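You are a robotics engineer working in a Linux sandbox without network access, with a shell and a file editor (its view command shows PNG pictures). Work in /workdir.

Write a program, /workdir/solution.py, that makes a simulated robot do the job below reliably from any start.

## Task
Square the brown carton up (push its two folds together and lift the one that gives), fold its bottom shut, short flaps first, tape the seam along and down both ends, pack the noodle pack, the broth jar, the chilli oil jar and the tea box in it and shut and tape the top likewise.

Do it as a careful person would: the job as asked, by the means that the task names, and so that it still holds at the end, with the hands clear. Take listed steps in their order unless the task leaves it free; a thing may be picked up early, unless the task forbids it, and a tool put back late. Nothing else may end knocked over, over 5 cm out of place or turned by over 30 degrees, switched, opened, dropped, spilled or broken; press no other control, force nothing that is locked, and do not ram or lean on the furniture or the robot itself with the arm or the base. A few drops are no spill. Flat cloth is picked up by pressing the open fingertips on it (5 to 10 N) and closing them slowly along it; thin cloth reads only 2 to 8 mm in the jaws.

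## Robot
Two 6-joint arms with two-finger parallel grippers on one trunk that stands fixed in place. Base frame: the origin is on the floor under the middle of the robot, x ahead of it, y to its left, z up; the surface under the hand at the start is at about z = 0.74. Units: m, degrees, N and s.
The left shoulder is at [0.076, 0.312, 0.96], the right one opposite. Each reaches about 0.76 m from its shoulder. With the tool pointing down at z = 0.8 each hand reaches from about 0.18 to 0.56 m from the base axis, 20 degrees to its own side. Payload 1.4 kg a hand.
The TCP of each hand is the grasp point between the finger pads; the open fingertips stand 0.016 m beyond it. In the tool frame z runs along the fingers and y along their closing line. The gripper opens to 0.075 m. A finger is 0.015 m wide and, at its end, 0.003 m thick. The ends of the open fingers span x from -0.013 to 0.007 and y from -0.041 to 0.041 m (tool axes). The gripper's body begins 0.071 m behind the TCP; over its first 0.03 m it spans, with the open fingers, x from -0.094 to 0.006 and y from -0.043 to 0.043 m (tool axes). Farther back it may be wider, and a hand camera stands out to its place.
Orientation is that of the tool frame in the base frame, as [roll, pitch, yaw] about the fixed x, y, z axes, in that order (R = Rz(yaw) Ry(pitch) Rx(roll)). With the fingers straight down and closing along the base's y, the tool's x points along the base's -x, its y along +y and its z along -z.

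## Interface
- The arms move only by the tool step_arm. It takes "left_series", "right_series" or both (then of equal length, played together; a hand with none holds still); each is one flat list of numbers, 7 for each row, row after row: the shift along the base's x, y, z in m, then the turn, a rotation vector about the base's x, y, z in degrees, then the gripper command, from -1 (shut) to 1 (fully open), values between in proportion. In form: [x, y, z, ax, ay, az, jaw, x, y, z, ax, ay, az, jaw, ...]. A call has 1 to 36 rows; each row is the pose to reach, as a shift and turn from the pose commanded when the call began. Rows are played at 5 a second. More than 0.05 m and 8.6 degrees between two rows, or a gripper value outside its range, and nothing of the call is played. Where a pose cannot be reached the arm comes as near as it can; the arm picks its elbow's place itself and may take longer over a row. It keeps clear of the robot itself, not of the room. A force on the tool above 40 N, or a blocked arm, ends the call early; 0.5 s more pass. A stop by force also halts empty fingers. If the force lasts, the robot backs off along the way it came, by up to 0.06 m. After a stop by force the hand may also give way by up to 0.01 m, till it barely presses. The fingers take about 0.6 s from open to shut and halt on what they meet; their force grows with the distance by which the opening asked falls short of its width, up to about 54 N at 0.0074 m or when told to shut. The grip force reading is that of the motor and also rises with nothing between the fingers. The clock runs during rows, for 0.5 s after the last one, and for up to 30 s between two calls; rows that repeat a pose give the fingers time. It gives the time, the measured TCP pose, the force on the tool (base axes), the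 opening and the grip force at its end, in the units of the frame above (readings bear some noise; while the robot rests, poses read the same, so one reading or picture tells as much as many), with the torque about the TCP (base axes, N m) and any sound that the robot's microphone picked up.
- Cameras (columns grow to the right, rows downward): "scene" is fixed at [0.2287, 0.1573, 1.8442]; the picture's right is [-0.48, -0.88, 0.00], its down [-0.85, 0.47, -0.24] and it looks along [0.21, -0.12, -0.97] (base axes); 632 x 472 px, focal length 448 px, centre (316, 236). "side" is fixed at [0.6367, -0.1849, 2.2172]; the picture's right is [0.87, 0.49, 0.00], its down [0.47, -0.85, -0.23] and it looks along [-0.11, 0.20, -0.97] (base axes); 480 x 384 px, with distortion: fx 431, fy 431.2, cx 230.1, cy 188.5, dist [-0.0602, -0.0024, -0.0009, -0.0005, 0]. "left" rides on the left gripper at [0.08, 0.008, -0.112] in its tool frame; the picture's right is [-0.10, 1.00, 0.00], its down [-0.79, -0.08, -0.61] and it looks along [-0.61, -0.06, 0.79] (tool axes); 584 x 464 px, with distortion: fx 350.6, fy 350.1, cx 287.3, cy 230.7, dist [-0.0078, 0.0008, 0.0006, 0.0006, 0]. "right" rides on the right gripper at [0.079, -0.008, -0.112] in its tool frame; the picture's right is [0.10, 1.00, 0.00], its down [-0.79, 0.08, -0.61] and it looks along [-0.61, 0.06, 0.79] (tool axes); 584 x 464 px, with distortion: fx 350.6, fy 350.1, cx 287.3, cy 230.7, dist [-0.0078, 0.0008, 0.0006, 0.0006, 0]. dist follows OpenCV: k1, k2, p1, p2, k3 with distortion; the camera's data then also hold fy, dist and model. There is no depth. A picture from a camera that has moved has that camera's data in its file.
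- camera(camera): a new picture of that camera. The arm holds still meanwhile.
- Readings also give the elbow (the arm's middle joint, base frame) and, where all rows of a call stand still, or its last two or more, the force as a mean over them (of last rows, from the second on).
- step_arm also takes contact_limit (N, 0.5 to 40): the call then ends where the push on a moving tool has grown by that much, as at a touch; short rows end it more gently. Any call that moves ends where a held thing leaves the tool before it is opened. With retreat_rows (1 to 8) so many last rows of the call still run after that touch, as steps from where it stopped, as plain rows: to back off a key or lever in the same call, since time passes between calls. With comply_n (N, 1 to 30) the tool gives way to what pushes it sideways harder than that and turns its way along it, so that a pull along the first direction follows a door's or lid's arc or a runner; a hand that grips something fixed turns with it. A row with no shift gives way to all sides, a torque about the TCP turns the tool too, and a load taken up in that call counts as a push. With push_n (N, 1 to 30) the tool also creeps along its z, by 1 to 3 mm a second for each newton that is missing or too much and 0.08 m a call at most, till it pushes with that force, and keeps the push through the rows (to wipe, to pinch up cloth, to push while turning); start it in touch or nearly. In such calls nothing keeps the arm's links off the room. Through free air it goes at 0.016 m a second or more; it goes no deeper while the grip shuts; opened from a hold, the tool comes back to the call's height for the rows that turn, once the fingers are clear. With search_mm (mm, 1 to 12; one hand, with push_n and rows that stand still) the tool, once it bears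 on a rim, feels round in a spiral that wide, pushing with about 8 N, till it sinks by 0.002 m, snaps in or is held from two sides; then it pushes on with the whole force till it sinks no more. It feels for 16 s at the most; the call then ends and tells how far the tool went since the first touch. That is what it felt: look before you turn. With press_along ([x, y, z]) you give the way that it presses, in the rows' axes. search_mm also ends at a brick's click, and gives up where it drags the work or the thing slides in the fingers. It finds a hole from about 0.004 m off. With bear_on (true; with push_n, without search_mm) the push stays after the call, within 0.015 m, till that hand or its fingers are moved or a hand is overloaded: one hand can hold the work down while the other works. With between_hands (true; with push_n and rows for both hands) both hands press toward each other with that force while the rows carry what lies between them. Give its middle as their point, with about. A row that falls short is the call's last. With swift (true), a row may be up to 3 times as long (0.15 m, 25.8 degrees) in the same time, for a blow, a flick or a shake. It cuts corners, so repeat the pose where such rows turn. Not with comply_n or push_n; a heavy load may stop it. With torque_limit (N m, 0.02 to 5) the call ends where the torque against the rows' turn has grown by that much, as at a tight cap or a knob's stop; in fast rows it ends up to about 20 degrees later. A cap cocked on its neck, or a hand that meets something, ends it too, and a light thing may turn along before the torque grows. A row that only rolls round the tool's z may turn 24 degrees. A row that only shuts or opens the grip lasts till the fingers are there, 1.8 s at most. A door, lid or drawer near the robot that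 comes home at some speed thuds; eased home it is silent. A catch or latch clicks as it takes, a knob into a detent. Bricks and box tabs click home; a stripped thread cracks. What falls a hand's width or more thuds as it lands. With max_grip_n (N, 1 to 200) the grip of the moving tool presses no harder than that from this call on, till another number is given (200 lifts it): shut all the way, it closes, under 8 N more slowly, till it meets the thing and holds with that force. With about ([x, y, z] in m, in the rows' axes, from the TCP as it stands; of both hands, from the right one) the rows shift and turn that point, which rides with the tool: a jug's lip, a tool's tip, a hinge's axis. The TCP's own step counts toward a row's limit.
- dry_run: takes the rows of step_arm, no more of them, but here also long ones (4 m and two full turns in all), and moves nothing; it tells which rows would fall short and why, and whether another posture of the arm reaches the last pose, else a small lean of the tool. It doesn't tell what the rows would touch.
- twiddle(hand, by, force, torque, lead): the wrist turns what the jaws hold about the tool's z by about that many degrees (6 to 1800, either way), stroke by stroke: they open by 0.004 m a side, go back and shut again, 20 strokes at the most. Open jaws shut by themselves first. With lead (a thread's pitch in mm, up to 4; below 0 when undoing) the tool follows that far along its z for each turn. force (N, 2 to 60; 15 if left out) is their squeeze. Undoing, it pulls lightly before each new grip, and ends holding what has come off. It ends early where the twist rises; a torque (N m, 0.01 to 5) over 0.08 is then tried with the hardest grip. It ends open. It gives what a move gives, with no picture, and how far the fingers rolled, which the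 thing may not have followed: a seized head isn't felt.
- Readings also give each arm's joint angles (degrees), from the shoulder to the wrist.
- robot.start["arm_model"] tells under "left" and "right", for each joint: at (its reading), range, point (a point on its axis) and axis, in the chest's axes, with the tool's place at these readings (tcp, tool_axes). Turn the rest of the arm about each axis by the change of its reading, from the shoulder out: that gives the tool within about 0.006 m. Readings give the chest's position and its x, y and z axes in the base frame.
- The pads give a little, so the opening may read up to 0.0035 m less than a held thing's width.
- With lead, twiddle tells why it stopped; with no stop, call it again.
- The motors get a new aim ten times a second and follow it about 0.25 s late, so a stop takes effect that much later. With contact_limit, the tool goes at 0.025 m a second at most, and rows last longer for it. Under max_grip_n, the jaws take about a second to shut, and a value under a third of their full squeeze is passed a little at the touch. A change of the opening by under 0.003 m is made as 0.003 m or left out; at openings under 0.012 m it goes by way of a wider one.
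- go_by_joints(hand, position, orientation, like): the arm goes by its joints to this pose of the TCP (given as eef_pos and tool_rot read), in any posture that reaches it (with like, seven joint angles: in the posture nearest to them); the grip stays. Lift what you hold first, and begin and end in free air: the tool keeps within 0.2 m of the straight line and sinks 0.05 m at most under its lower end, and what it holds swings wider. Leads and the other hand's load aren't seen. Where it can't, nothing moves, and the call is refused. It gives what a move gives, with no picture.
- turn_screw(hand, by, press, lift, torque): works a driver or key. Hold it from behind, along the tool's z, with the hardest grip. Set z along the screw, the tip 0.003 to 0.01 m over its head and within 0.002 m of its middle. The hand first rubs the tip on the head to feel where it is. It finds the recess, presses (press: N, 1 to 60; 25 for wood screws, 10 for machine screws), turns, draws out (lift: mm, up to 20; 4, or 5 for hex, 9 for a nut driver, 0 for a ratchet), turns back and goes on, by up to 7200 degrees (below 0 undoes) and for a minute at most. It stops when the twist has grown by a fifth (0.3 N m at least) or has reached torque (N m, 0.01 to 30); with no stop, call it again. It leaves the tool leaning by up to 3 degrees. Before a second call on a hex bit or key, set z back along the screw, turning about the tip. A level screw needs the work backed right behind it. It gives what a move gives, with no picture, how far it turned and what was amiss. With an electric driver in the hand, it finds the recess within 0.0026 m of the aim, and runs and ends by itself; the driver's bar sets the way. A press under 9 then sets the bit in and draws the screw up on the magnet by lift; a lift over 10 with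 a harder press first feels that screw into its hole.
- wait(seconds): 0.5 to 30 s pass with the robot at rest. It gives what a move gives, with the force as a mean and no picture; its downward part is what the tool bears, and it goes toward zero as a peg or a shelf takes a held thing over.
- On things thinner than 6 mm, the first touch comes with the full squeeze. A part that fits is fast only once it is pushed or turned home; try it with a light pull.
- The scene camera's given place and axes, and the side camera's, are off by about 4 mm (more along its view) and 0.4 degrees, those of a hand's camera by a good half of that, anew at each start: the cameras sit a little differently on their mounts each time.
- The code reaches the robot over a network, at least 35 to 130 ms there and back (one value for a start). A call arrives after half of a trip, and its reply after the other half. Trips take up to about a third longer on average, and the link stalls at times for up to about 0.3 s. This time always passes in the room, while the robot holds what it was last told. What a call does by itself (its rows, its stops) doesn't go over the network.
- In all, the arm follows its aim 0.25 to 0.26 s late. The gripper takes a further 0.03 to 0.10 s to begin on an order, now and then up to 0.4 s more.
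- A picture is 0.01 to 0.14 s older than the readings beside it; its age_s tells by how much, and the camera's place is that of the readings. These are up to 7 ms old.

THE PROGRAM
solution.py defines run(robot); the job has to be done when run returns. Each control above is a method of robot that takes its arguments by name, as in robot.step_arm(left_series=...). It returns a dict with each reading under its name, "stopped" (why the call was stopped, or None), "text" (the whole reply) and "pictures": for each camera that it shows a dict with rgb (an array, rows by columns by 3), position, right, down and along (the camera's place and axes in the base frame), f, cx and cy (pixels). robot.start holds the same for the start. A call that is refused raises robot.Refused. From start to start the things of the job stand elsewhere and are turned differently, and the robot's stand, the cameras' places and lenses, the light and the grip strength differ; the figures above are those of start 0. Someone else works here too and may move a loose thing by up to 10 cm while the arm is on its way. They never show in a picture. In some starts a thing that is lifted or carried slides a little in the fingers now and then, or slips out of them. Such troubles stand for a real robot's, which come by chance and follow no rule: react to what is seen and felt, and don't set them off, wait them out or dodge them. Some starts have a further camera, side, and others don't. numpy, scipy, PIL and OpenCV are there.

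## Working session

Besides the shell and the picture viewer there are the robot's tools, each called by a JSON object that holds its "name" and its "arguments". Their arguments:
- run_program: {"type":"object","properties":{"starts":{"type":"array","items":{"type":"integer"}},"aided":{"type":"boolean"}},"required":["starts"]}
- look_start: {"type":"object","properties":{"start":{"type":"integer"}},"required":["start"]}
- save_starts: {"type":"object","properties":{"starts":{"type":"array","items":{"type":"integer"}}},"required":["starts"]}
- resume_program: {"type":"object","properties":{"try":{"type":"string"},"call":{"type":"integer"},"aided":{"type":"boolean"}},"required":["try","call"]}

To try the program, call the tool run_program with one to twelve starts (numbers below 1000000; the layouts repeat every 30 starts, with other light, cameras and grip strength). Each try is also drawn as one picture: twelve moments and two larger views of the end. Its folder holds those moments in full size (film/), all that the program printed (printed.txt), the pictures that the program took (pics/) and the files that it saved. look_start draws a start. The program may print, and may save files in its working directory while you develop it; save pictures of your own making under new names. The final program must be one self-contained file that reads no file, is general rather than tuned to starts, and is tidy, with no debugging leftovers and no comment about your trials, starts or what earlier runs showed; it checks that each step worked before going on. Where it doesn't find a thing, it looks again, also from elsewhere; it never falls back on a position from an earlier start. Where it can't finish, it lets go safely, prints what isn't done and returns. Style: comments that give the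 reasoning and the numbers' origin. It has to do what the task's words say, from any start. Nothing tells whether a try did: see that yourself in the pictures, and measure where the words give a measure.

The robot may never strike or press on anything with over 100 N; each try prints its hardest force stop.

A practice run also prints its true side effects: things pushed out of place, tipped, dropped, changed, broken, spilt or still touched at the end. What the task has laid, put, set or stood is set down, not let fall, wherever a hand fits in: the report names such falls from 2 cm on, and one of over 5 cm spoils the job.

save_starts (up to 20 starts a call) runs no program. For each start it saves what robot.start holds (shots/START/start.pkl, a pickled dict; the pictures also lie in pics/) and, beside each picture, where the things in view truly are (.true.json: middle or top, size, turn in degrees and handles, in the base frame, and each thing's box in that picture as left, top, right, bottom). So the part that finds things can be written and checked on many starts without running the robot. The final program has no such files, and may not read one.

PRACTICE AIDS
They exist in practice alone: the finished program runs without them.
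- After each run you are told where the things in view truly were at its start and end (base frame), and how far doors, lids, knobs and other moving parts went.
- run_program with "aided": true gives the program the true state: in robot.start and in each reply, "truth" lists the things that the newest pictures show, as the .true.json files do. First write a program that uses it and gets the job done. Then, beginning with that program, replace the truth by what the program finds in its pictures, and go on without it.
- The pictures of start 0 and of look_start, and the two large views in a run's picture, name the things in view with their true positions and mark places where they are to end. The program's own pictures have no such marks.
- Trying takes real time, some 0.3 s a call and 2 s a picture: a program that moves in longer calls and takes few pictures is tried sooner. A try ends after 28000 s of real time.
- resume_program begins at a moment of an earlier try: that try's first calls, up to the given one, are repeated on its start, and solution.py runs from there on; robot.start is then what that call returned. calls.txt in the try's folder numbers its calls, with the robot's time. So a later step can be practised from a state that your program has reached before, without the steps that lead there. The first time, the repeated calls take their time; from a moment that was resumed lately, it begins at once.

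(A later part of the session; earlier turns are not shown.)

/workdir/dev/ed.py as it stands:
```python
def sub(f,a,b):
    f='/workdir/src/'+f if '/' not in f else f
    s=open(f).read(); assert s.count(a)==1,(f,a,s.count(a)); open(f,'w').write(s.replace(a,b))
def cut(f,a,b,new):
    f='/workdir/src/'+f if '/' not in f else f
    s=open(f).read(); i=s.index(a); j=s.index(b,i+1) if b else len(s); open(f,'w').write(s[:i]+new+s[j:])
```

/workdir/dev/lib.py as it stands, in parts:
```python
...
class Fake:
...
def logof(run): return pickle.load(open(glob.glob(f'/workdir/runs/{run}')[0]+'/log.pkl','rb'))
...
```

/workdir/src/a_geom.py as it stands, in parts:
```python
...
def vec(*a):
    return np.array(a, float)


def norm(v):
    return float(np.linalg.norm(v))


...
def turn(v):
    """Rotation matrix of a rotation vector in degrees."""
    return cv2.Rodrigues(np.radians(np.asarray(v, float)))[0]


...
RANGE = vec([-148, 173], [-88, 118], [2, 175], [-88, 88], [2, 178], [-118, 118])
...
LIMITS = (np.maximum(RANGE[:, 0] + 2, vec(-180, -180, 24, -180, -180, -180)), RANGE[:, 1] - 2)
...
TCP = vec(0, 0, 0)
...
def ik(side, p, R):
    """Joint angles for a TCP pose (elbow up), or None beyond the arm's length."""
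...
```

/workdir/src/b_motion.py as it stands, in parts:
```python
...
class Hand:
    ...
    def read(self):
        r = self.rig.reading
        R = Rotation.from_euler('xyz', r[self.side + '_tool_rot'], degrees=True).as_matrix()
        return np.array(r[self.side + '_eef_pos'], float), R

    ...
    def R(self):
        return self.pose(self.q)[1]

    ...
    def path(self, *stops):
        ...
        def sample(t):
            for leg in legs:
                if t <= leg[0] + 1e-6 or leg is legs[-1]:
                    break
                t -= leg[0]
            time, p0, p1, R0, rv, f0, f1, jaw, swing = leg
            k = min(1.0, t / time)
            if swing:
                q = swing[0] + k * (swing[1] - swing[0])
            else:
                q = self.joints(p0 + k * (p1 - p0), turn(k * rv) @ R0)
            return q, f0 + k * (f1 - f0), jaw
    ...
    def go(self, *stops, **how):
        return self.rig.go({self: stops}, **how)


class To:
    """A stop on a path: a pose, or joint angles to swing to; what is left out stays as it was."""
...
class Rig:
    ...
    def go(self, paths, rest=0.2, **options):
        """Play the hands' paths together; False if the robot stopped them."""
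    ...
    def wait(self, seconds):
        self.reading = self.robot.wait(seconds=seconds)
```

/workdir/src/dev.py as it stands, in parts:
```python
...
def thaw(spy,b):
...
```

```bash
cd /workdir && for r in runs/080_start2 runs/080_start3 runs/080_start5 runs/081_start22; do f=$r/notes.txt; echo $r; awk '/== tshorts/{p=1} /== tlongs/{p=0} p' $f | grep -E "^[0-9]+:" | cut -c1-150 | head -12; done; awk '/== tshorts/{p=1} /== tlongs/{p=0} p' runs/081_start22/notes.txt | sed -E 's/sup.*//; s/ +/ /g; s/\[ /[/g' | cut -c1-150 | head -36
```

```text
runs/080_start2
10:5/16 13:7/14 17:9/14 32:7/14 46:6/13
51:6/13 63:7/12 80:6/10 90:10/7
12:3 24:4 36:5 49:6 60:6 71:5 80:5 86:5
runs/080_start3
6:6/18 9:7/17 14:9/19 20:8/18 33:7/17 46:6/17 53:5/16
61:6/12 71:7/10 90:7/8
11:3 22:5 33:5 46:6 58:5 68:4 76:4 84:5
runs/080_start5
6:6/17 9:8/16 17:8/17 24:7/16 39:6/15 48:7/14
63:6/12 78:6/10 91:9/8
13:3 27:2 38:4 50:5 61:4 70:5 80:5 84:6
runs/081_start22
7:6/16 9:8/14 13:10/14 29:8/14 39:7/12 53:6/10
59:7/13 69:7/10 87:7/8
12:4 21:5 31:7 44:6 57:6 64:8 72:8 80:7 82:8 86:9
== tshorts call 565 t=1016 cpu=52
(567) upright [348, -2, -88, 90, 90, 90, 90, 90, 3, 60, 2, 61] shear 92 in [0.348, 0.0, 0.748] -87.0 bb=90 lb=90 lt=63 rb=90 rt=62 
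(576) upright [348, 4, -64, 90, 90, 90, 90, 90, 3, 60, 2, 61] shear 92 in [0.349, 0.004, 0.748] -63.0 bb=90 fb=90 lt=63 rb=90 rt=62 
(582) heel |r [0.34 -0.048 0.823] e[-5 -2 -6] F[0.6 0.2 -1.2]
(582) upright [348, 4, -64, 90, 90, 90, 90, 90, 3, 60, 2, 61] shear 92 in [0.349, 0.004, 0.748] -63.0 bb=90 fb=90 lt=63 rb=90 rt=95
(583) bar |r [0.321 -0.008 0.813] e[-5 -5 -8] F[0.2 -0.7 -15.5]
(583) upright [348, 4, -64, 90, 90, 90, 90, 90, 3, 60, 2, 61] shear 92 in [0.349, 0.004, 0.748] -63.0 bb=90 fb=90 lt=99 rb=90 rt=105
[-4.3 -3.7 -0.5] [-0.5 6.1 -4.9] [3.7 1. -15.6] [-3.9 -4.6 -8.2] 92 in [0.349, 0.004, 0.748] -63.0 bb=90 fb=90 ft=9 lt=99 rb=90 rt=105
[-4.7 -5.7 -1.2] [3.8 7.3 -3.6] [3.8 0.5 -13.4] [-3.7 -4.7 -7.9] 92 in [0.349, 0.004, 0.748] -63.0 bb=90 fb=90 ft=12 lt=99 rb=90 rt=105
[-5.9 -7.3 -1.3] [4.3 3.6 -2.8] [4.5 0.1 -13.2] [-3.6 -4.8 -7.9] 92 in [0.349, 0.004, 0.748] -63.0 bb=90 fb=90 ft=15 lt=99 rb=90 rt=105
[-6.2 -4. -1.6] [-5.1 -13.8 6.3] [5.2 -0.4 -12.8] [-3.1 -4.7 -8.1] 92 in [0.349, 0.004, 0.748] -63.0 bb=90 fb=90 ft=32 lt=99 rb=90 rt=105
[-5.9 1.2 -2.7] [-0.8 -15.7 9.8] [5.3 -0.8 -10.5] [-3.1 -4.7 -7.7] 92 in [0.349, 0.004, 0.748] -63.0 bb=90 fb=90 ft=42 lt=99 rb=90 rt=105
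[-4.3 3.3 -3.5] [-7.8 -5.9 2.8] [5.3 -1.1 -8.3] [-2.8 -4.5 -7.5] 92 in [0.349, 0.004, 0.748] -63.0 bb=90 fb=90 ft=57 lt=99 rb=90 rt=105
7:6/16 9:8/14 13:10/14 29:8/14 39:7/12 53:6/10
(590) far 53 |l [0.355 0.038 0.874] e[-8 -6 3] F[-4.3 3.3 -3.5] |r [0.322 -0.008 0.814] e[-3 -4 -7] F[5.3 -1.1 -8.3]
(590) upright [348, 4, -64, 90, 90, 90, 90, 90, 3, 60, 2, 61] shear 92 in [0.349, 0.004, 0.748] -63.0 bb=90 fb=90 ft=57 lt=99 rb=90 rt=105
(591) hop |l [0.357 0.039 0.876] e[2 1 2] F[-2.7 1.3 -3. ] |r [0.337 -0.079 0.819] e[-11 -5 -10] F[1.3 -0.9 -12.3]
(591) upright [348, 4, -64, 90, 90, 90, 90, 90, 3, 60, 2, 61] shear 92 in [0.349, 0.004, 0.748] -63.0 bb=90 fb=90 ft=55 lt=86 rb=90 rt=105
[-4. 2.2 -5.2] [-1.3 0.3 3.2] [3. -0. -12.3] [-10. -4.6 -9.7] 92 in [0.349, 0.004, 0.748] -63.0 bb=90 fb=90 ft=66 lt=87 rb=90 rt=105
[-3.3 2.6 -5.6] [-0.8 -0.7 0.8] [4.1 -0.9 -9.6] [-8.9 -4.3 -9.5] 92 in [0.349, 0.004, 0.748] -63.0 bb=90 fb=90 ft=75 lt=88 rb=90 rt=105
[-1.1 0.6 -7.3] [-10.3 6.4 -4. ] [4.3 -2.3 -6.6] [-1.3 -1.5 -8.7] 92 in [0.349, 0.004, 0.748] -63.0 bb=90 fb=90 ft=90 lt=90 rb=90 rt=105
59:7/13 69:7/10 87:7/8
(596) far 87 |l [0.329 0.067 0.841] e[-9 6 3] F[0.7 -4.6 -16.1] |r [0.358 -0.074 0.821] e[10 1 -8] F[2.7 -2.9 -6.1]
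(596) upright [348, 4, -64, 90, 90, 90, 90, 90, 3, 60, 2, 61] shear 92 in [0.349, 0.004, 0.748] -63.0 bb=90 fb=90 ft=90 lt=90 rb=90 rt=105
[3.2 1.7 -0.2] [-1.4 -1.7 -2. ] 92 in [0.349, 0.004, 0.748] -63.0 bb=90 bt=10 fb=90 ft=90 lt=90 rb=90 rt=90
[4.8 2.3 -0.6] [-8.4 -4.7 -9.2] 92 in [0.349, 0.004, 0.748] -63.0 bb=90 bt=17 fb=90 ft=90 lt=90 rb=90 rt=90
[6.2 2.9 -1.7] [-6.9 -3. -6.3] 92 in [0.349, 0.004, 0.748] -63.0 bb=90 bt=26 fb=90 ft=90 lt=90 rb=90 rt=90
[6.2 -0. -0.1] [-10.7 6.7 -5.7] 92 in [0.349, 0.004, 0.748] -63.0 bb=90 bt=38 fb=90 ft=90 lt=90 rb=90 rt=90
[5.6 -0.4 -1.4] [4.1 4.2 5.4] 92 in [0.372, 0.003, 0.748] -55.0 bb=90 bt=39 fb=90 ft=90 lt=90 rb=90 rt=90
[6.3 -1. -4.2] [2.5 11.2 10.5] 92 in [0.372, 0.003, 0.748] -55.0 bb=90 bt=48 fb=90 ft=90 lt=90 rb=90 rt=90
[5.2 -3. -4.7] [5.7 11.8 9.5] 92 in [0.372, 0.003, 0.748] -55.0 bb=90 bt=59 fb=90 ft=90 lt=90 rb=90 rt=90
[3.1 -4.5 -4.6] [10. 7.3 8.1] 92 in [0.372, 0.003, 0.748] -55.0 bb=90 bt=70 fb=90 ft=90 lt=90 rb=90 rt=90
[2. -4.3 -6.4] [9.9 4.5 9.3] 92 in [0.372, 0.003, 0.748] -55.0 bb=90 bt=72 fb=90 ft=90 lt=90 rb=90 rt=90
[0.6 -5.4 -6.7] [9.1 1.8 4.5] 92 in [0.372, 0.003, 0.748] -55.0 bb=90 bt=77 fb=90 ft=90 lt=90 rb=90 rt=90
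12:4 21:5 31:7 44:6 57:6 64:8 72:8 80:7 82:8 86:9
(613) upright [348, 4, -64, 90, 90, 90, 90, 90, 90, 90, 2, 90] shear 92 in [0.372, 0.003, 0.748] -55.0 bb=90 bt=84 fb=90 ft=90 lt=90 rb=90 rt=90
```

```bash
cd /workdir && sed -n '/^class View/,/^class Fit/p' src/d_vision.py
```

```text
class View:
    """What a camera sees from where it is, or would see: without a picture it has no colours."""

    def __init__(self, camera, arms, q=None):
        self.camera, self.colour, self.names = camera, None, None
        self.q = camera.hand.measured if camera.hand and q is None else q
        self.eye, self.axes = camera.pose(self.q)
        self.robot = np.zeros(camera.size[::-1], np.uint8)
        for hand in arms:
            own = hand is camera.hand
            q = self.q if own else hand.measured
            p, R = hand.pose(q)
            parts = gripper(hand.width)[:6 if own else None]
            if hand.held:
                parts += placed(hand.held.shape, *hand.held.grip)
            # An arm not yet calibrated is up to 2 cm from where it is thought to be.
            margin = 0.002 if own else 0.006 if hand.error.any() else 0.02
            self.paint(self.robot, placed(parts, p, R), margin)
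            for centre, radius in zip(*limbs(hand.side, q + hand.error[:6])):
                depth = (centre - self.eye) @ self.axes[:, 2]
                if depth > max(0.06, 0.55 * norm(centre - self.eye)):
                    size = camera.focal[0] * (radius + margin) * norm(centre - self.eye) / depth ** 2
                    cv2.circle(self.robot, tuple(self.pixels(centre).astype(int).tolist()), int(size), 1, -1)
        self.hidden = self.robot

    def pixels(self, points, pose=None):
        eye, axes = pose or (self.eye, self.axes)
        d = (points - eye) @ axes
        depth = np.maximum(d[..., 2], 0.02)
        x, y = d[..., 0] / depth, d[..., 1] / depth
        k1, k2, p1, p2, k3 = self.camera.dist
        r = np.minimum(x * x + y * y, 2)
        gain = 1 + r * (k1 + r * (k2 + r * k3))
        bent = np.stack([x * gain + 2 * p1 * x * y + p2 * (r + 2 * x * x),
                         y * gain + p1 * (r + 2 * y * y) + 2 * p2 * x * y], -1)
        return np.clip(bent * self.camera.focal + self.camera.middle, -9999, 9999)

    def inside(self, pixels, border=0):
        return ((pixels >= border) & (pixels <= np.array(self.camera.size) - 1 - border)).all(-1)

    def shows(self, point):
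        at = self.pixels(point)
        ahead = (point - self.eye) @ self.axes[:, 2] > 0.1
        return bool(ahead and self.inside(at, 3) and not self.robot[int(at[1]), int(at[0])])

    def worth(self, thing, state=None):
        """Grows with the share of a thing's outline that is in view, and with its nearness."""
        return self.outline(thing, state)[2] * np.sqrt(self.scale(thing.pose(state)[0]))

    def scale(self, point):
        """Pixels for each m at a point."""
        return self.camera.focal[0] / max(0.05, (point - self.eye) @ self.axes[:, 2])

    def paint(self, mask, parts, margin):
        for part in parts:
            part = part[(part - self.eye) @ self.axes[:, 2] > 0.03]
            if len(part) > 2:
                hull = cv2.convexHull(self.pixels(part).astype(np.int32))
                cv2.fillConvexPoly(mask, hull, 1)
                cv2.polylines(mask, [hull], True, 1, max(1, int(2 * margin * self.scale(part.mean(0)))))

    def hide(self, parts):
        """Leave out, besides the robot, where other things are: they hide or mimic an outline."""
        self.hidden = self.robot.copy()
        self.paint(self.hidden, parts, 0.004)

    def develop(self, rgb):
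        """Turn the picture into colours against the table, and name each pixel's colour."""
        logs = np.log(cv2.GaussianBlur(rgb.astype(np.float32), (0, 0), 0.7) + 2)
        colour = np.dstack([logs[..., 0] - logs[..., 1], logs[..., 1] - logs[..., 2], logs.mean(2)])
        white = self.camera.white
        if white is None:
            at = self.pixels(block(np.linspace(0.26, 0.7, 60), np.linspace(-0.5, 0.5, 130), (TABLE,)))
            columns, rows = at[self.inside(at)].astype(int).T
            table = colour[rows, columns][self.hidden[rows, columns] == 0]
            if len(table) < 300:
                table = colour.reshape(-1, 3)
            else:
                # The table is the bluer part of what is there, for card is brown.
                table = table[table[:, 0] + table[:, 1] <= np.percentile(table[:, 0] + table[:, 1], 30) + 0.12]
                self.camera.white = np.median(table, 0)
            white = np.median(table, 0)
        self.colour = (colour - white).astype(np.float32)
        # Shade changes brightness far more than hue, so brightness counts a third.
        shades = np.float32([shade for _, shade in SHADES])
        weighted = shades * np.float32([1, 1, 0.09])
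        nearest = (self.colour @ weighted.T - (shades * weighted).sum(1) / 2).argmax(2)
        self.names = np.uint8([NAMES.index(name) for name, _ in SHADES])[nearest]
        return self

    def outline(self, thing, state=None):
        """Points of the thing's outline in view, as (corner, corner, share between, normal, part)."""
        parts = thing.parts(state)
        filled = np.zeros(2 * np.array(self.robot.shape), np.uint8)
        rows, first, step = [], 0, max(2.5, 0.005 * self.scale(parts[0].mean(0)))
        for k, part in enumerate(parts):
            at = self.pixels(part)
            hull = cv2.convexHull(at.astype(np.float32), returnPoints=False)[:, 0]
            cv2.fillConvexPoly(filled, np.round(at[hull] * 32 + 8).astype(np.int32), 1, shift=4)
            left = step / 2
            for i, j in zip(hull, np.roll(hull, -1)) if thing.colours[k] else ():
                d = at[j] - at[i]
                length = min(norm(d), 1000) + 1e-9
                rows += [(first + i, first + j, t / length, d[1] / length, -d[0] / length, k)
                         for t in np.arange(left, length, step)]
                left = (left - length) % step
            first += len(part)
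        rows = np.array(rows).reshape(-1, 6)
        at = self.pixels(self.points(rows, np.vstack(parts)))
        outer = np.ones(len(rows), bool)
        for distance in (1.2, 4):
            near = np.clip(np.round((at + distance * rows[:, 3:5]) * 2 + 0.5).astype(int), 0,
                           np.array(filled.shape[::-1]) - 1)
            outer &= filled[near[:, 1], near[:, 0]] == 0
        inside = self.inside(at, 5)
        total = (outer | ~inside).sum()
        rows, at = rows[outer & inside], at[outer & inside]
        free = self.hidden[at[:, 1].astype(int), at[:, 0].astype(int)] == 0
        return rows[free], at[free], free.sum() / max(total, 1)

    @staticmethod
    def points(rows, corners):
        share = rows[:, 2:3]
        return corners[rows[:, 0].astype(int)] * (1 - share) + corners[rows[:, 1].astype(int)] * share

    def match(self, thing, state, reach):
        """Outline points with the edges, where the thing's colour ends, within reach (m) of them."""
        rows, at, _ = self.outline(thing, state)
        if not len(rows):
            return rows, at, 0
        reach = int(np.clip(reach * self.scale(thing.pose(state)[0]), 3, 40))
        along = np.arange(-reach - 4, reach + 4.1, 0.5)
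        line = (at[:, None] + along[None, :, None] * rows[:, None, 3:5]).astype(np.float32)
        colour = cv2.remap(self.colour, line[..., 0], line[..., 1], cv2.INTER_LINEAR,
                           borderMode=cv2.BORDER_REPLICATE)
        hidden = np.cumsum(cv2.remap(self.hidden, line[..., 0], line[..., 1], cv2.INTER_NEAREST,
                                     borderValue=1), 1)
        hue = np.array([COLOUR[thing.colours[int(k)]][:2] for k in rows[:, 5]])[:, None]
        strength = (hue ** 2).sum(2)
        # Black has no hue, and where it mirrors the light it is not much darker than what is beside it.
        darkness = colour[..., 2].max(1, keepdims=True).clip(max=0.1) - colour[..., 2]
        own = (colour[..., :2] * hue).sum(2) / np.maximum(strength, 1e-6)
        if 'black' in thing.colours:
            own = np.maximum(own, 1.6 * darkness - 0.15)
        total = np.cumsum(np.clip(own, 0, 1), 1)
        k = np.arange(8, len(along) - 8)
        inner, outer = (total[:, k - 2] - total[:, k - 8]) / 6, (total[:, k + 8] - total[:, k + 2]) / 6
        sharpness = (2 * total[:, k] - total[:, k - 4] - total[:, k + 4]) / 4
        edge = (inner - outer > 0.25) & (outer < 0.36 * inner) & (hidden[:, k + 8] == hidden[:, k - 8])
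        best = np.where(edge, sharpness - 0.3 * abs(along[k]) / reach, -9).argmax(1)
        n = np.arange(len(rows))
        # The mean over the step tells where it is, to a fraction of a pixel.
        mean = (total[n, k[best] + 4] - total[n, k[best] - 4]) / 8
        share = np.clip((mean - outer[n, best]) / np.maximum((inner - outer)[n, best], 0.1), 0, 1)
        found = at + (along[k[best]] + 0.25 + 4 * (share - 0.5))[:, None] * rows[:, 3:5]
        clear = hidden[:, len(along) // 2 + 8] == hidden[:, len(along) // 2 - 8]
        return rows[edge[n, best]], found[edge[n, best]], (clear | edge[n, best]).sum()

    def laid(self, grid, height):
        """The pixels' colour names on a level plane, and where that plane can be seen."""
        points = np.dstack([grid, np.full(grid.shape[:2], height)])
        at = self.pixels(points).astype(np.float32)
        names, hidden = (cv2.remap(m, at[..., 0], at[..., 1], cv2.INTER_NEAREST, borderValue=1)
                         for m in (self.names, self.hidden))
        return names, np.float32((hidden == 0) & ((points - self.eye) @ self.axes[:, 2] > 0.05))

    def misses(self, match, corners, pose=None):
        """Pixels from matched outline points to their edges."""
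        rows, found, _ = match
        return ((self.pixels(self.points(rows, corners), pose) - found) * rows[:, 3:5]).sum(1)


CELL = 0.004
WORKSPACE = ((0.2, 0.86), (-0.64, 0.64))        # what the arms can reach of the table
BARE = [NAMES.index('table'), NAMES.index('glare')]


def cells(x, y):
    return np.stack(np.meshgrid(np.arange(*x, CELL), np.arange(*y, CELL), indexing='ij'), -1)


def blobs(thing, views, count):
    """The places on the table that show a patch of the thing's colours of about its size."""
    grid = cells(*WORKSPACE)
    wanted = [NAMES.index(c) for c in thing.colours if c and c != 'black']
    own, seen = 0, 0
    for view in views:
        names, free = view.laid(grid, TABLE + thing.height / 2)
        own, seen = own + np.isin(names, wanted) * free, seen + free
    share, size = np.float32(own / np.maximum(seen, 1)), thing.size[0] / 4 / CELL
    patch = cv2.GaussianBlur(share, (0, 0), size) - cv2.GaussianBlur(share, (0, 0), 2.5 * size)
    for _ in range(count):
        k = np.unravel_index(patch.argmax(), patch.shape)
        if patch[k] < 0.02:
            return
        yield grid[k]
        patch[np.linalg.norm(grid - grid[k], axis=2) < thing.size[0] / 2 + 0.02] = 0


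def stencils(view, thing, state, height):
    """The thing as a view sees it, cast on a level plane: a mask for each colour, and a rim."""
    parts = thing.parts(state)
    cast = [(p - view.eye) * (height - view.eye[2]) / np.minimum(p[:, 2:] - view.eye[2], -0.02) for p in parts]
    cast = [(view.eye[:2] + c[:, :2] - state[:2] / 1000) / CELL for c in cast]
    half = min(int(max(abs(c).max() for c in cast)) + 6, 110)
    painted = np.zeros((2 * half + 1,) * 2, np.uint8)
    for k in np.argsort([p[:, 2].max() for p in parts]):
        hull = cv2.convexHull(np.round((cast[k][:, ::-1] + half) * 16).astype(np.int32))
        colour = thing.colours[k]
        cv2.fillConvexPoly(painted, hull, NAMES.index(colour) if colour else 99, shift=4)
    whole = np.uint8(painted > 0)
    rim = cv2.dilate(whole, np.ones((11, 11))) - cv2.dilate(whole, np.ones((5, 5)))
    return {int(n): np.float32(painted == n) for n in np.unique(painted) if 0 < n < 99}, np.float32(rim)


def search(thing, views, state, within, yaws):
    """How well (up to 1) the thing's colours match at best near a state, and the state there.

    Each view is laid on the level plane through the thing's middle, where a shift of the thing is
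    a shift of its image. Its colours count for it inside its outline, and around it all but the
    bare table counts against it.
    """
    centre, _ = thing.pose(state)
    span = within + thing.size[0] + 0.03
    grid = cells(*[(c - span, c + span) for c in centre[:2]])
    near = np.linalg.norm(grid - centre[:2], axis=2) <= within
    maps = [view.laid(grid, centre[2]) for view in views]

    def summed(image, mask):
        return cv2.filter2D(np.float32(image), -1, mask, borderType=cv2.BORDER_CONSTANT)
    best = (-1.0, state)
    for yaw in yaws:
        trial = np.r_[state[:2], yaw, state[3:]]
        score, seen = 0, 0
        for view, (names, free) in zip(views, maps):
            masks, rim = stencils(view, thing, trial, centre[2])
            area = sum(m.sum() for m in masks.values()) + 1e-6
            for n, mask in masks.items():
                worth = np.where(names == n, 1, np.where(names == 0, -1, 0.3 * np.isin(names, list(masks))))
                score = score + summed(worth * free, mask) / area
                seen = seen + summed(free, mask) / area
            score = score - summed(~np.isin(names, BARE) * free, rim) / (rim.sum() + 1e-6)
        score = np.where(near, score / np.maximum(seen, 0.7), -1)
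        k = np.unravel_index(score.argmax(), score.shape)
        if score[k] > best[0]:
            best = (float(score[k]), np.r_[1000 * grid[k], trial[2:]])
    return best


def robust_fit(blocks, x, rounds=3):
    """Least squares with x held toward 0; all is in units of its spread, and outliers fade out.

    Each block is a function giving misses, with the indices of x that they depend on.
    """
    for _ in range(rounds):
        information, gradient = np.eye(len(x)), x.copy()
        for misses, used in blocks:
            r = misses(x)
            J = np.column_stack([(misses(x + 1e-3 * step) - r) / 1e-3 for step in np.eye(len(x))[used]])
            # Neighbouring outline points err alike, so four of them count as one.
            weight = 0.25 / (1 + r ** 2)
            information[np.ix_(used, used)] += J.T @ (weight[:, None] * J)
            gradient[used] += J.T @ (weight * r)
        covariance = np.linalg.inv(information)
        x = x - covariance @ gradient
    return x, covariance


class Fit:
```

```bash
cd /workdir && sed -n '60,211p' src/c_shapes.py; cat dev/t15.py
```

```text
    points, axes, _, R = links(side, q)
    _, shoulder, elbow, wrist, centre, _ = points
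    fore = unit(wrist - elbow)
    rise = elbow + 0.06 * fore + 0.045 * cross(fore, axes[2])       # the forearm is cranked
    chain = [(shoulder, elbow, 6, 0.05), (elbow, rise, 2, 0.05), (rise, wrist, 7, 0.04),
             (wrist, centre, 2, 0.045), (centre - 0.05 * axes[4], centre + 0.05 * axes[4], 3, 0.04)]
    centres = np.vstack([np.linspace(a, b, n) for a, b, n, _ in chain])
    return centres, np.concatenate([np.full(n, r) for _, _, n, r in chain])


# ---------------------------------------------------------------- the things

# Colours against the grey table, as log(red/green), log(green/blue) and log brightness.
COLOUR = dict(table=(0, 0, -0.15), card=(0.24, 0.32, -0.3), cream=(0.12, 0.16, 0.2),
              gold=(0.2, 0.85, -0.2), brown=(0.45, 0.55, -0.9), red=(1.0, 0.1, -0.8),
              black=(0, 0, -1.5), green=(-0.3, 0.24, -0.7), orange=(0.43, 0.62, -0.3),
              glare=(0, 0, 0.6))
# Gloss pales a colour and shade deepens it; these shades go by the same names.
SHADES = list(COLOUR.items()) + [('green', (-0.12, 0.08, 0.1)), ('orange', (0.35, 0.5, 0)),
                                 ('red', (0.6, 0.05, -0.2))]


class Thing:
    """A rigid thing of convex parts. Its state is its place on the table (mm) and its heading."""

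    def __init__(self, name, shape, size, period, weight):
        self.name, self.size, self.period, self.weight = name, vec(*size), period, weight
        self.shape = [part for part, _ in shape]        # about the middle of the thing
        self.colours = [colour for _, colour in shape]
        self.rest = np.eye(3)                           # which side is up
        self.state = None
        self.spread = vec(40, 40, 20 * bool(period))    # what a fit may change of the state
        self.dots = dots(self.shape, 0.025) if shape else None
        self.grip = None                                # its pose in the hand that holds it
        self.gauged = None                              # how it seemed to lie there at first
        self.missed = np.zeros(3)                       # where a close look last failed to show it
        self.taken = []                                 # the poses from which it has been taken

    @property
    def height(self):
        return abs(self.rest[2]) @ self.size

    def pose(self, state=None):
        x, y, yaw = (self.state if state is None else state)[:3]
        return vec(x / 1000, y / 1000, TABLE + self.height / 2), Rz(yaw) @ self.rest

    def parts(self, state=None):
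        return placed(self.shape, *self.pose(state))

    @property
    def centre(self):
        return self.pose()[0]

    @property
    def yaw(self):
        return self.state[2]

    def put(self, p, yaw):
        self.state = np.r_[1000 * p[:2], yaw, self.state[3:] if self.state is not None else []]


class Carried:
    """A held thing. Its state is how far it has slid between the pads (mm) and turned there."""

    def __init__(self, hand):
        self.tcp, self.thing, self.colours = hand.tcp, hand.held, [c for c in hand.held.colours if c]
        self.shape = [part for part, colour in zip(hand.held.shape, hand.held.colours) if colour]

    def grip(self, state):
        return compose((vec(state[0], 0, state[1]) / 1000, Ry(state[2])), self.thing.grip)

    def pose(self, state):
        return compose(self.tcp, self.grip(state))

    def parts(self, state):
        return placed(self.shape, *self.pose(state))


def packet(name, size, colour, period, weight):
    return Thing(name, [(CORNERS * size, colour)], size, period, weight)


def jar(name, diameter, height, glass, lid, weight):
    neck = height / 2 - 0.014
    shape = [(drum(0, 0, (0.003 - height / 2, neck - 0.003), diameter), glass),   # its foot is clear
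             (drum(0, 0, (neck, height / 2), diameter * 0.94), lid)]
    return Thing(name, shape, (diameter, diameter, height), 0, weight)


def tape_gun():
    """The gun as it lies on its side plate: x toward its nose, the roller on the -y side."""
    shape = [(drum(0.038, 0.009, (-0.024, 0.024), 0.106), 'orange'),
             (drum(0.038, 0.009, (0.024, 0.026), 0.075), 'red'),
             (block((-0.153, -0.025), (-0.0284, -0.0064), (-0.018, 0.018)), 'red'),
             (drum(0.141, -0.05, (-0.026, 0.026), 0.022), None),
             (block((0.07, 0.145), (-0.055, 0.0), (-0.029, 0.024)), None),
             (block((-0.055, 0.145), (-0.05, 0.03), (-0.029, -0.026)), None)]
    return Thing('tape gun', shape, (0.307, 0.125, 0.058), 360, 4.3)


LONG, SHORT, FLAP, CARD = 0.22, 0.14, 0.07, 0.004
HINGE = (0.0455, 0.0415)            # of a long and a short flap, from the middle of the walls
HALF = (0.072, 0.112)               # of a long and a short wall, from the middle of the carton
SHEAR, BOTTOM, TOP = 3, 4, 8        # where the carton's state has its walls' angle and its flaps
# The tube's axis points from its bottom to its top; lying, that is its frame's y.
POSTURE = {'lying': np.eye(3), 'bottom up': Rx(-90), 'upright': Rx(90)}


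class Carton(Thing):
    """Four walls with a flap at each end, going round long, short, long, short.

    After place and heading its state holds the angle between the walls (0 is flat, 90 square)
    and the flaps' angles (0 is in line with the wall, 90 shut). Its place is the tube's middle.
    """

    def __init__(self):
        super().__init__('carton', [], (LONG, SHORT, 0), 360, 0.8)
        self.colours = ['card'] * 12
        self.posture = 'lying'
        self.state = np.r_[450, 0, -90, 2, np.zeros(8)]
        self.spread = np.r_[40, 40, 20, np.zeros(9)]

    def local(self, state):
        up = vec(cosd(state[SHEAR]), 0, sind(state[SHEAR]))
        inward = vec(-up[2], 0, up[0])
        walls = [(-SHORT / 2 * up - CARD / 2 * Z, X, Z), (LONG / 2 * X - CARD / 2 * inward, up, inward),
                 (SHORT / 2 * up + CARD / 2 * Z, X, -Z), (-LONG / 2 * X + CARD / 2 * inward, up, -inward)]
        parts = []
        for i, (middle, along, inside) in enumerate(walls):
            length, hinge = (LONG, SHORT)[i % 2], HINGE[i % 2]
            parts.append(slab(middle, length * along, 2 * hinge * Y, CARD * inside))
            for end, angle in ((-Y, state[BOTTOM + i]), (Y, state[TOP + i])):
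                out = end * cosd(angle) + inside * sind(angle)
                parts.append(slab(middle + hinge * end + FLAP / 2 * out, (length - 0.006) * along,
                                  FLAP * out, CARD * cross(along, out)))
        return np.array(parts)

    def pose(self, state=None):
        state = self.state if state is None else state
        R = Rz(state[2]) @ POSTURE[self.posture]
        return vec(state[0] / 1000, state[1] / 1000, TABLE - (self.local(state) @ R[2]).min()), R

    def parts(self, state=None):
        state = self.state if state is None else state
        parts = self.local(state) @ (Rz(state[2]) @ POSTURE[self.posture]).T
        return list(parts + vec(state[0] / 1000, state[1] / 1000, TABLE - parts[..., 2].min()))

    @property
    def height(self):
        return 2 * (self.centre[2] - TABLE)


# t15 run thingindex n... : fit overlay
exec(open('/workdir/dev/lib.py').read())
run=sys.argv[1]; ims=[]
for n in map(int,sys.argv[3:]):
    sc,v,rgb,T=replay(run,n); t=(sc.goods+[sc.gun,sc.carton])[int(sys.argv[2])]; v.hide(sc.parts(t)); s0=t.state.copy()
    f0=Fit(t,[v],t.state,t.spread); f=sc.follow(t,[v],t.spread); print(n,v.camera.name,s0[:3],'fit',f0.state[:3],f0.support,f0.count,f0.doubt[:3],'follow',f.state[:3],f.support,f.count,f.doubt[:3],f.good)
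    t.state=f.state; K=1 if v.camera.hand else 4; im=draw(v,rgb,[t],K); ims.append(im if v.camera.hand else crop(v,im,t,.13,K,464))
sheet(ims,2)
```

```bash
cd /workdir && cat dev/t14.py; tail -5 runs/081_start20/printed.txt | cut -c1-400; python3 - <<'E'
exec(open('/workdir/dev/lib.py').read())
L=logof('081_start20')
for n,name,k,e in L[-14:]:
    print(n,name,{a:(len(b)//7 if 'series' in a else b) for a,b in k.items()},e.get('stopped'),e.get('left_eef_pos'),e.get('left_joint angles'),e.get('left_width'),e.get('left_contact_force'))
E
```

```text
exec(open('/workdir/dev/lib.py').read())
run,side,a,b=sys.argv[1],sys.argv[2],int(sys.argv[3]),int(sys.argv[4]); cmd=None
for n,name,k,e in logof(run):
    if name=='camera':
        sc=thaw(Fake({}),e['scene']); cmd=getattr(sc.rig,side).cmd
        if a<=n<=b: print(n,k['camera'],'q',np.round(getattr(sc.rig,side).q,1),[(t['name'][:5],t['centre'],t['yaw']) for t in e.get('truth',[]) if sys.argv[5] in t['name']],[np.round(t.state) for t in sc.goods+[sc.gun] if sys.argv[5] in t.name])
        continue
    if side+'_series' in k and cmd is not None:
        r=np.array(k[side+'_series'][-7:]); cmd=(cmd[0]+r[:3],turn(r[3:6])@cmd[1])
        if a<=n<=b: print(n,len(k[side+'_series'])//7,'cmd',np.round(ik(side,*cmd),1),'is',np.delete(e[side+'_joint angles'],2),e[side+'_width'],[(t['centre'],t['yaw']) for t in e.get('truth',[]) if sys.argv[5] in t['name']],(e['stopped'] or '')[:50])
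  (490) STOP stopped in row 11 (left hand): the arm was blocked; the commanded pose is now the measured one
survey:49 clear:107 square:150 stood:158 shorts:187 longs:230 taped:295 upright:356 t=974 cpu=52
(491) Stuck('something is in the way of an arm') pack:2536 retrying:1709 step:2526 take:1742 carry_out:1724 put_down:1691 reach:1302 travel:1298
slack 0l:2 454r:-90
478 step_arm {'left_series': 14} None [0.2994, 0.3901, 1.0307] [-20.7, -2.1, 0.0, 94.2, 77.9, 89.8, -0.8] 0.0593 [0.7, -1.9, -3.7]
479 camera {'camera': 'side'} None None None None None
480 camera {'camera': 'scene'} None None None None None
481 step_arm {'left_series': 3, 'right_series': 3} None [0.2995, 0.3903, 1.0309] [-20.7, -2.1, 0.0, 94.2, 77.9, 89.8, -0.8] 0.0593 [-0.6, -0.6, -3.0]
482 step_arm {'left_series': 18} None [0.6011, 0.3384, 0.8347] [-13.1, 69.0, 0.0, 34.1, 75.3, 74.5, 104.6] 0.075 [-0.1, 0.2, 2.5]
483 step_arm {'left_series': 3} None [0.5928, 0.3362, 0.822] [-13.1, 69.4, 0.0, 36.2, 75.3, 74.5, 104.9] 0.075 [-1.8, 0.1, 2.4]
484 step_arm {'left_series': 3} None [0.5938, 0.3362, 0.822] [-13.1, 70.2, 0.0, 34.5, 76.2, 74.4, 104.7] 0.075 [-3.1, -0.3, 1.0]
485 step_arm {'left_series': 3} None [0.591, 0.3354, 0.8201] [-13.1, 69.0, 0.0, 37.4, 74.8, 74.4, 104.7] 0.075 [6.3, 2.0, -1.4]
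486 camera {'camera': 'left'} None None None None None
487 step_arm {'left_series': 5} None [0.6019, 0.3207, 0.778] [-11.3, 75.0, 0.0, 35.0, 70.4, 74.4, 105.2] 0.075 [0.8, 1.1, 2.5]
488 step_arm {'left_series': 7, 'max_grip_n': 12} None [0.6028, 0.3204, 0.7772] [-11.3, 75.6, 0.0, 34.0, 70.9, 74.4, 105.3] 0.0471 [-1.4, 0.6, 2.3]
489 step_arm {'left_series': 4} None [0.6048, 0.3212, 0.8067] [-11.3, 75.8, 0.0, 26.9, 77.6, 74.3, 105.3] 0.0471 [9.6, 2.9, -1.6]
490 step_arm {'left_series': 11} stopped in row 11 (left hand): the arm was blocked; the commanded pose is now the measured one [0.2979, 0.2912, 0.8066] [-18.6, 20.4, 0.0, 130.6, 40.5, 74.4, 68.3] 0.0471 [-2.1, -1.7, -1.6]
491 step_arm {'left_series': 2} None [0.3251, 0.298, 0.8095] [-18.2, 23.7, 0.0, 124.3, 42.5, 74.4, 70.1] 0.0471 [-5.2, -1.2, 0.6]
```

```bash
cd /workdir && python3 - <<'E'
exec(open('/workdir/dev/lib.py').read())
L=logof('081_start20')
for n,name,k,e in L:
    if n==486: sc=thaw(Fake({}),e['scene']); cmd=sc.left.cmd
    if 487<=n<=490:
        r=np.array(k['left_series']).reshape(-1,7)
        if n==490:
            for x in r: p,R=cmd[0]+x[:3],turn(x[3:6])@cmd[1]; print(p,R[:,2],ik('left',p,R))
            print(e['text'][:1500]); print([ (t['name'],t['centre']) for t in e['truth']])
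        cmd=(cmd[0]+r[-1,:3],turn(r[-1,3:6])@cmd[1])
print([e['clock'] for n,name,k,e in L if n in(489,490,491)])
E
grep -rn "blocked" runs/07[5-9]*/printed.txt runs/08*/printed.txt | cut -c1-150
```

```text
[0.587 0.327 0.82 ] [ 0.051 -0.273 -0.961] [-12.463  66.913  41.801  71.849  73.898 100.378]
[0.564 0.329 0.823] [ 0.036 -0.275 -0.961] [-13.338  60.728  53.071  67.9    74.005  96.1  ]
[0.536 0.33  0.826] [ 0.021 -0.277 -0.961] [-14.214  54.544  64.341  63.951  74.114  91.822]
[0.504 0.329 0.827] [ 0.006 -0.28  -0.96 ] [-15.089  48.362  75.611  60.003  74.223  87.544]
[0.469 0.326 0.827] [-0.008 -0.283 -0.959] [-15.964  42.181  86.882  56.054  74.333  83.266]
[0.43  0.322 0.826] [-0.023 -0.287 -0.958] [-16.839  36.001  98.154  52.105  74.443  78.988]
[0.387 0.315 0.823] [-0.037 -0.292 -0.956] [-17.715  29.823 109.427  48.156  74.554  74.71 ]
[0.342 0.306 0.819] [-0.052 -0.296 -0.954] [-18.59   23.646 120.7    44.207  74.666  70.432]
[0.31  0.299 0.815] [-0.062 -0.3   -0.952] [-19.199  19.35  128.541  41.46   74.745  67.457]
[0.31  0.299 0.815] [-0.062 -0.3   -0.952] [-19.199  19.35  128.541  41.46   74.745  67.457]
[0.31  0.299 0.815] [-0.062 -0.3   -0.952] [-19.199  19.35  128.541  41.46   74.745  67.457]
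clock: 973.2
left_eef_pos: [0.2979, 0.2912, 0.8066]
left_tool_rot: [174.6, -18.6, -90.6]
left_contact_force: [-2.1, -1.7, -1.6]
left_mean force: [1.41, -0.73, -2.71]
left_ft_torque: [-0.06, -0.02, 0.04]
left_width: 0.0471
left_grasp_force: 10.6
left_joint angles: [-18.6, 20.4, 0.0, 130.6, 40.5, 74.4, 68.3]
left_elbow: [0.166, 0.336, 1.2068]
right_eef_pos: [0.2971, -0.3884, 1.0296]
right_tool_rot: [179.9, 9.8, 159.9]
right_contact_force: [-0.3, 0.0, 0.0]
right_mean force: [3.25, -0.57, 1.53]
right_ft_torque: [-0.02, -0.03, 0.01]
right_width: 0.0527
right_grasp_force: 0.1
right_joint angles: [-20.5, -2.5, 0.0, 94.8, 77.9, 89.8, -0.4]
right_elbow: [0.0679, -0.3028, 1.2241]
left joints allow a turn about the tool's z of: [200.0, -40.0]
chest position: [-0.0001, -0.0001, 0.9598]
chest axes: [[1.0, 0.0, 0.0], [0.0, 1.0, 0.0], [0.0, 0.0, 1.0]]
stops so far: 1
stopped in row 11 (left hand): the arm was blocked; the commanded pose is now the measured one
runs/081_start20/printed.txt:1:  (490) STOP stopped in row 11 (left hand): the arm was blocked; the commanded pose is now the measured oneTraceback (most recent call last):
  File "<stdin>", line 9, in <module>
KeyError: 'centre'
```

```bash
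cd /workdir && cat runs/081_start20/printed.txt | cut -c1-600; ls runs/081_start20/film; python3 - <<'E'
exec(open('/workdir/dev/lib.py').read())
L=logof('081_start20')
for n,name,k,e in L:
    if n>=479:
        print(n,name,[(t['name'][:8],t.get('centre'),t.get('yaw'),t.get('tilt')) for t in e.get('truth',[]) if 'tea' in t['name']])
print(RANGE, LIMITS)
E
```

```text
  (490) STOP stopped in row 11 (left hand): the arm was blocked; the commanded pose is now the measured one
survey:49 clear:107 square:150 stood:158 shorts:187 longs:230 taped:295 upright:356 t=974 cpu=52
(491) Stuck('something is in the way of an arm') pack:2536 retrying:1709 step:2526 take:1742 carry_out:1724 put_down:1691 reach:1302 travel:1298
slack 0l:2 454r:-90
00_0s.png
01_46s.png
02_107s.png
03_165s.png
04_252s.png
05_366s.png
06_511s.png
07_599s.png
08_667s.png
09_770s.png
10_858s.png
11_974s.png
479 camera [('tea box', [0.598, 0.322, 0.77], -61.0, 0)]
480 camera [('tea box', [0.598, 0.322, 0.77], -61.0, 0)]
481 step_arm [('tea box', [0.598, 0.322, 0.77], -61.0, 0)]
482 step_arm [('tea box', [0.598, 0.322, 0.77], -61.0, 0)]
483 step_arm [('tea box', [0.598, 0.322, 0.77], -61.0, 0)]
484 step_arm [('tea box', [0.598, 0.322, 0.77], -61.0, 0)]
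485 step_arm [('tea box', [0.598, 0.322, 0.77], -61.0, 0)]
486 camera [('tea box', [0.598, 0.322, 0.77], -61.0, 0)]
487 step_arm [('tea box', [0.598, 0.322, 0.77], -61.0, 0)]
488 step_arm [('tea box', [0.597, 0.321, 0.77], -61.0, 0)]
489 step_arm [('tea box', [0.603, 0.322, 0.807], -61.0, 2)]
490 step_arm [('tea box', [0.241, 0.272, 0.78], -89.0, 9)]
491 step_arm [('tea box', [0.316, 0.297, 0.794], -88.0, 2)]
[[-148.  173.]
 [ -88.  118.]
 [   2.  175.]
 [ -88.   88.]
 [   2.  178.]
 [-118.  118.]] (array([-146.,  -86.,   24.,  -86.,    4., -116.]), array([171., 116., 173.,  86., 176., 116.]))
```

View /workdir/runs/081_start20/film.png

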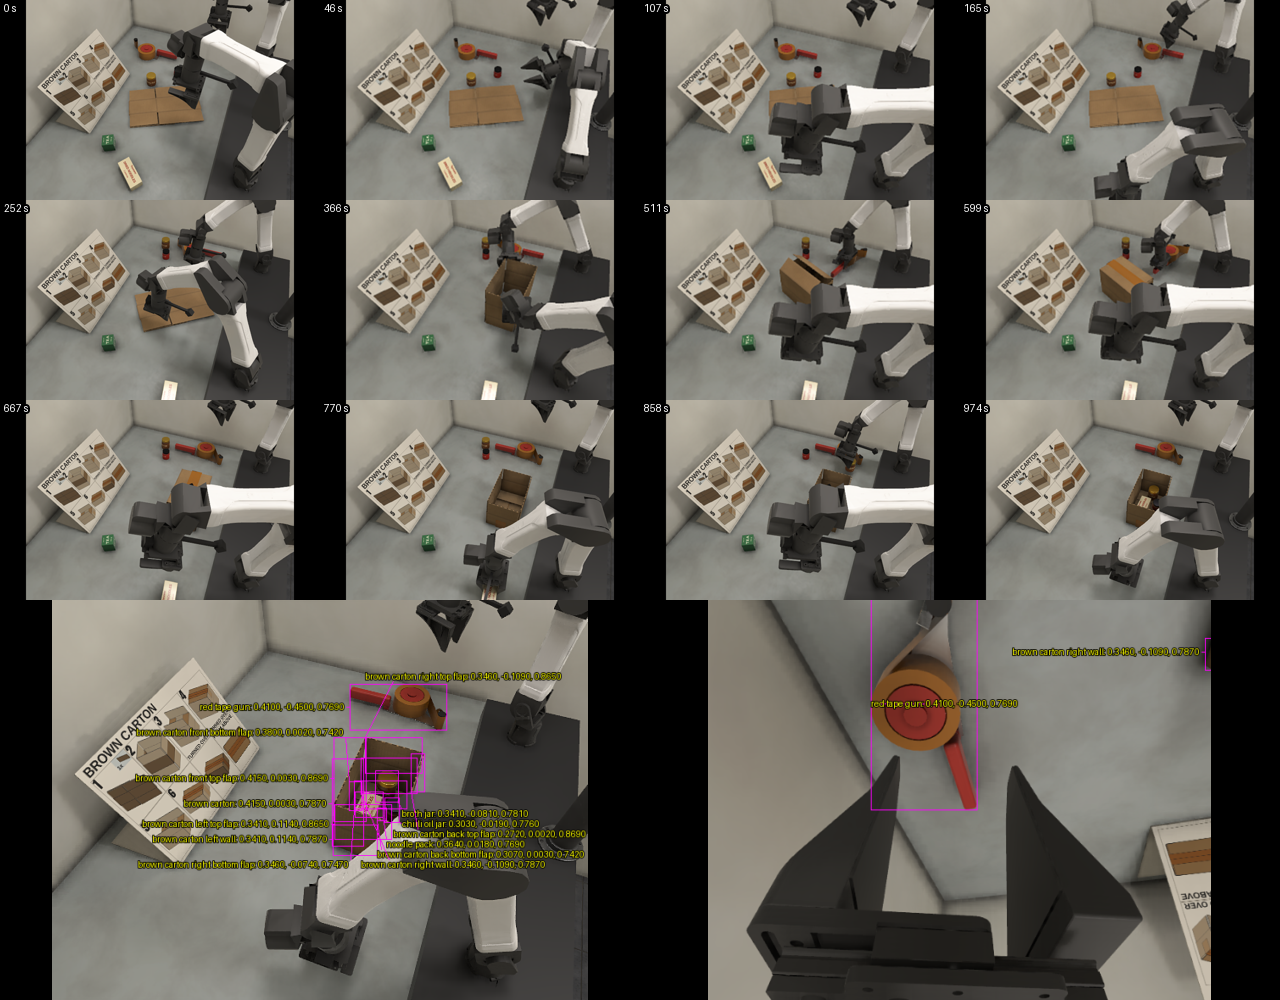

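```bash
cd /workdir && python3 - <<'E'
exec(open('/workdir/dev/ed.py').read())
sub('b_motion.py',"""                q = swing[0] + k * (swing[1] - swing[0])
""","""                # Halted abruptly, the soft arm would overshoot by several cm.
                q = swing[0] + (k * k * (3 - 2 * k) if EASE[0] else k) * (swing[1] - swing[0])
""")
E
cat > exp/o.py <<'E'
EASE=[0]
def main(sc, extra):
    h=sc.left; h.point=TCP
    A=vec(-11.3,55,35,70,74,105); B=vec(-19,5,125,41,74,67)
    h.go(To(q=A,speed=.15),rest=1)
    for ease,time in ((0,1.8),(1,1.8),(1,2.6),(0,2.8)):
        EASE[0]=ease
        for q in (B,A):
            h.go(To(q=q,time=time),rest=0); a=1000*(h.at-h.aim); sc.rig.wait(.5); b=1000*(h.at-h.aim); sc.rig.wait(1); print(ease,time,np.round(a),np.round(b),np.round(1000*(h.at-h.aim)))
E
./mk o.py
```

```text
(no output)
```

{"name": "run_program", "arguments": {"starts": [20], "aided": true}}

```text
start 20: the program ran to its end; ended at 51 s after 25 calls; force stops 0; side effects: none; picture: runs/082_start20/film.png
truly, at the start (base frame, m): noodle pack middle [0.454, 0.402, 0.761], turned 144.0 degrees; brown carton inside top [0.502, 0.088, 0.813], turned -152.0 degrees; broth jar middle [0.583, -0.096, 0.773], turned 6.0 degrees; chilli oil jar middle [0.469, -0.208, 0.769], turned 135.0 degrees; tea box middle [0.598, 0.322, 0.77], turned -61.0 degrees; brown carton back bottom flap middle [0.359, 0.059, 0.751], turned to 0.0 degrees (shut 90.0, open 0.0); brown carton right bottom flap middle [0.325, 0.037, 0.744], turned to -0.0 degrees (shut 90.0, open 0.0); brown carton back wall middle [0.397, -0.013, 0.751], turned to 178.0 degrees (shut 90.0, open 0.0); brown carton front bottom flap middle [0.482, 0.125, 0.742], turned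 to 0.0 degrees (shut 90.0, open 0.0); brown carton left bottom flap middle [0.52, 0.14, 0.748], turned to 0.0 degrees (shut 90.0, open 0.0); brown carton back top flap middle [0.435, -0.085, 0.751], turned to 0.0 degrees (shut 90.0, open 0.0); brown carton right top flap middle [0.398, -0.1, 0.744], turned to -0.0 degrees (shut 90.0, open 0.0); brown carton left wall middle [0.556, 0.072, 0.748], turned to 2.0 degrees (shut 90.0, open 0.0); brown carton front top flap middle [0.559, -0.019, 0.742], turned to 0.0 degrees (shut 90.0, open 0.0); brown carton left top flap middle [0.592, 0.003, 0.748], turned to 0.0 degrees (shut 90.0, open 0.0)
truly, at the end (base frame, m): noodle pack middle [0.454, 0.402, 0.761], turned 144.0 degrees; brown carton inside top [0.502, 0.088, 0.813], turned -152.0 degrees; broth jar middle [0.583, -0.096, 0.773], turned 6.0 degrees; chilli oil jar middle [0.469, -0.208, 0.769], turned 135.0 degrees; tea box middle [0.598, 0.322, 0.77], turned -61.0 degrees; brown carton left bottom flap middle [0.52, 0.14, 0.748], turned to 0.0 degrees (shut 90.0, open 0.0); carton leaflet middle [0.818, 0.099, 0.873], turned -88.0 degrees; brown carton front bottom flap middle [0.482, 0.125, 0.742], turned to 0.0 degrees (shut 90.0, open 0.0); brown carton left wall middle [0.556, 0.072, 0.748], turned to 2.0 degrees (shut 90.0, open 0.0); brown carton left top flap middle [0.592, 0.003, 0.748], turned to 0.0 degrees (shut 90.0, open 0.0); brown carton right top flap middle [0.398, -0.1, 0.744], turned to -0.0 degrees (shut 90.0, open 0.0); brown carton back top flap middle [0.435, -0.085, 0.751], turned to 0.0 degrees (shut 90.0, open 0.0); brown carton front top flap middle [0.559, -0.019, 0.742], turned to 0.0 degrees (shut 90.0, open 0.0); brown carton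 back bottom flap middle [0.359, 0.059, 0.751], turned to 0.0 degrees (shut 90.0, open 0.0)
truly, parts that move: brown carton back bottom flap turns from 90 (shut) to 0 (open) degrees: 0 at the start, 0 to 0 on the way, 0 at the end; brown carton right bottom flap turns from 90 (shut) to 0 (open) degrees: -0 at the start, -0 to -0 on the way, -0 at the end; brown carton back wall turns from 90 (shut) to 0 (open) degrees: 178 at the start, 178 to 178 on the way, 178 at the end; brown carton front bottom flap turns from 90 (shut) to 0 (open) degrees: 0 at the start, 0 to 0 on the way, 0 at the end; brown carton left bottom flap turns from 90 (shut) to 0 (open) degrees: 0 at the start, 0 to 0 on the way, 0 at the end; brown carton back top flap turns from 90 (shut) to 0 (open) degrees: 0 at the start, 0 to 0 on the way, 0 at the end; brown carton right top flap turns from 90 (shut) to 0 (open) degrees: -0 at the start, -0 to -0 on the way, -0 at the end; brown carton left wall turns from 90 (shut) to 0 (open) degrees: 2 at the start, 2 to 2 on the way, 2 at the end
0 1.8 [-8. -3. -6.] [-7. -3. -7.] [-7. -3. -7.]
0 1.8 [-1. -2. -1.] [ 0. -2.  2.] [ 0. -2.  2.]
1 1.8 [-6. -4. -3.] [-8. -3. -5.] [-8. -3. -4.]
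1 1.8 [-1. -1.  4.] [ 1. -1. 10.] [ 1. -1. 10.]
1 2.6 [-2. -1. -1.] [-2. -1. -1.] [-2. -1. -1.]
1 2.6 [ 0. -1.  7.] [-0. -1.  6.] [-0. -1.  6.]
0 2.8 [-2. -2. -0.] [-1. -1.  0.] [-1. -1.  0.]
0 2.8 [ 1. -1.  4.] [ 2. -1.  5.] [ 2. -1.  5.]
```

```bash
cd /workdir && sed -n '486,492p' runs/081_start20/calls.txt | cut -c1-200; python3 - <<'E'
exec(open('/workdir/dev/lib.py').read())
# how far does the truth of a held thing stray from the TCP reading, over all runs?
out=[]
for run in sorted(glob.glob('/workdir/runs/08[01]*')):
    for n,name,k,e in logof(run.split('/')[-1]):
        if name!='step_arm': continue
        for s in ('left','right'):
            if s+'_series' in k and e[s+'_grasp_force']>5 and e[s+'_width']>.035 and k[s+'_series'][-1]<-.9:
                d=[(norm(np.array(t['centre'])-e[s+'_eef_pos']),t['name']) for t in e['truth'] if 'centre' in t and 'carton' not in t['name'] and 'gun' not in t['name']]
                if d and .04<min(d)[0]<.1: out.append((run[-11:],n,s,len(k[s+'_series'])//7,round(min(d)[0],3),min(d)[1]))
print(len(out),out[:30])
E
```

```text
486 962.6 s camera
487 964.3 s step_arm
488 968.3 s step_arm
489 969.9 s step_arm
490 973.2 s step_arm
491 974.3 s step_arm
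1 [('081_start20', 490, 'left', 11, 0.066, 'tea box')]
```

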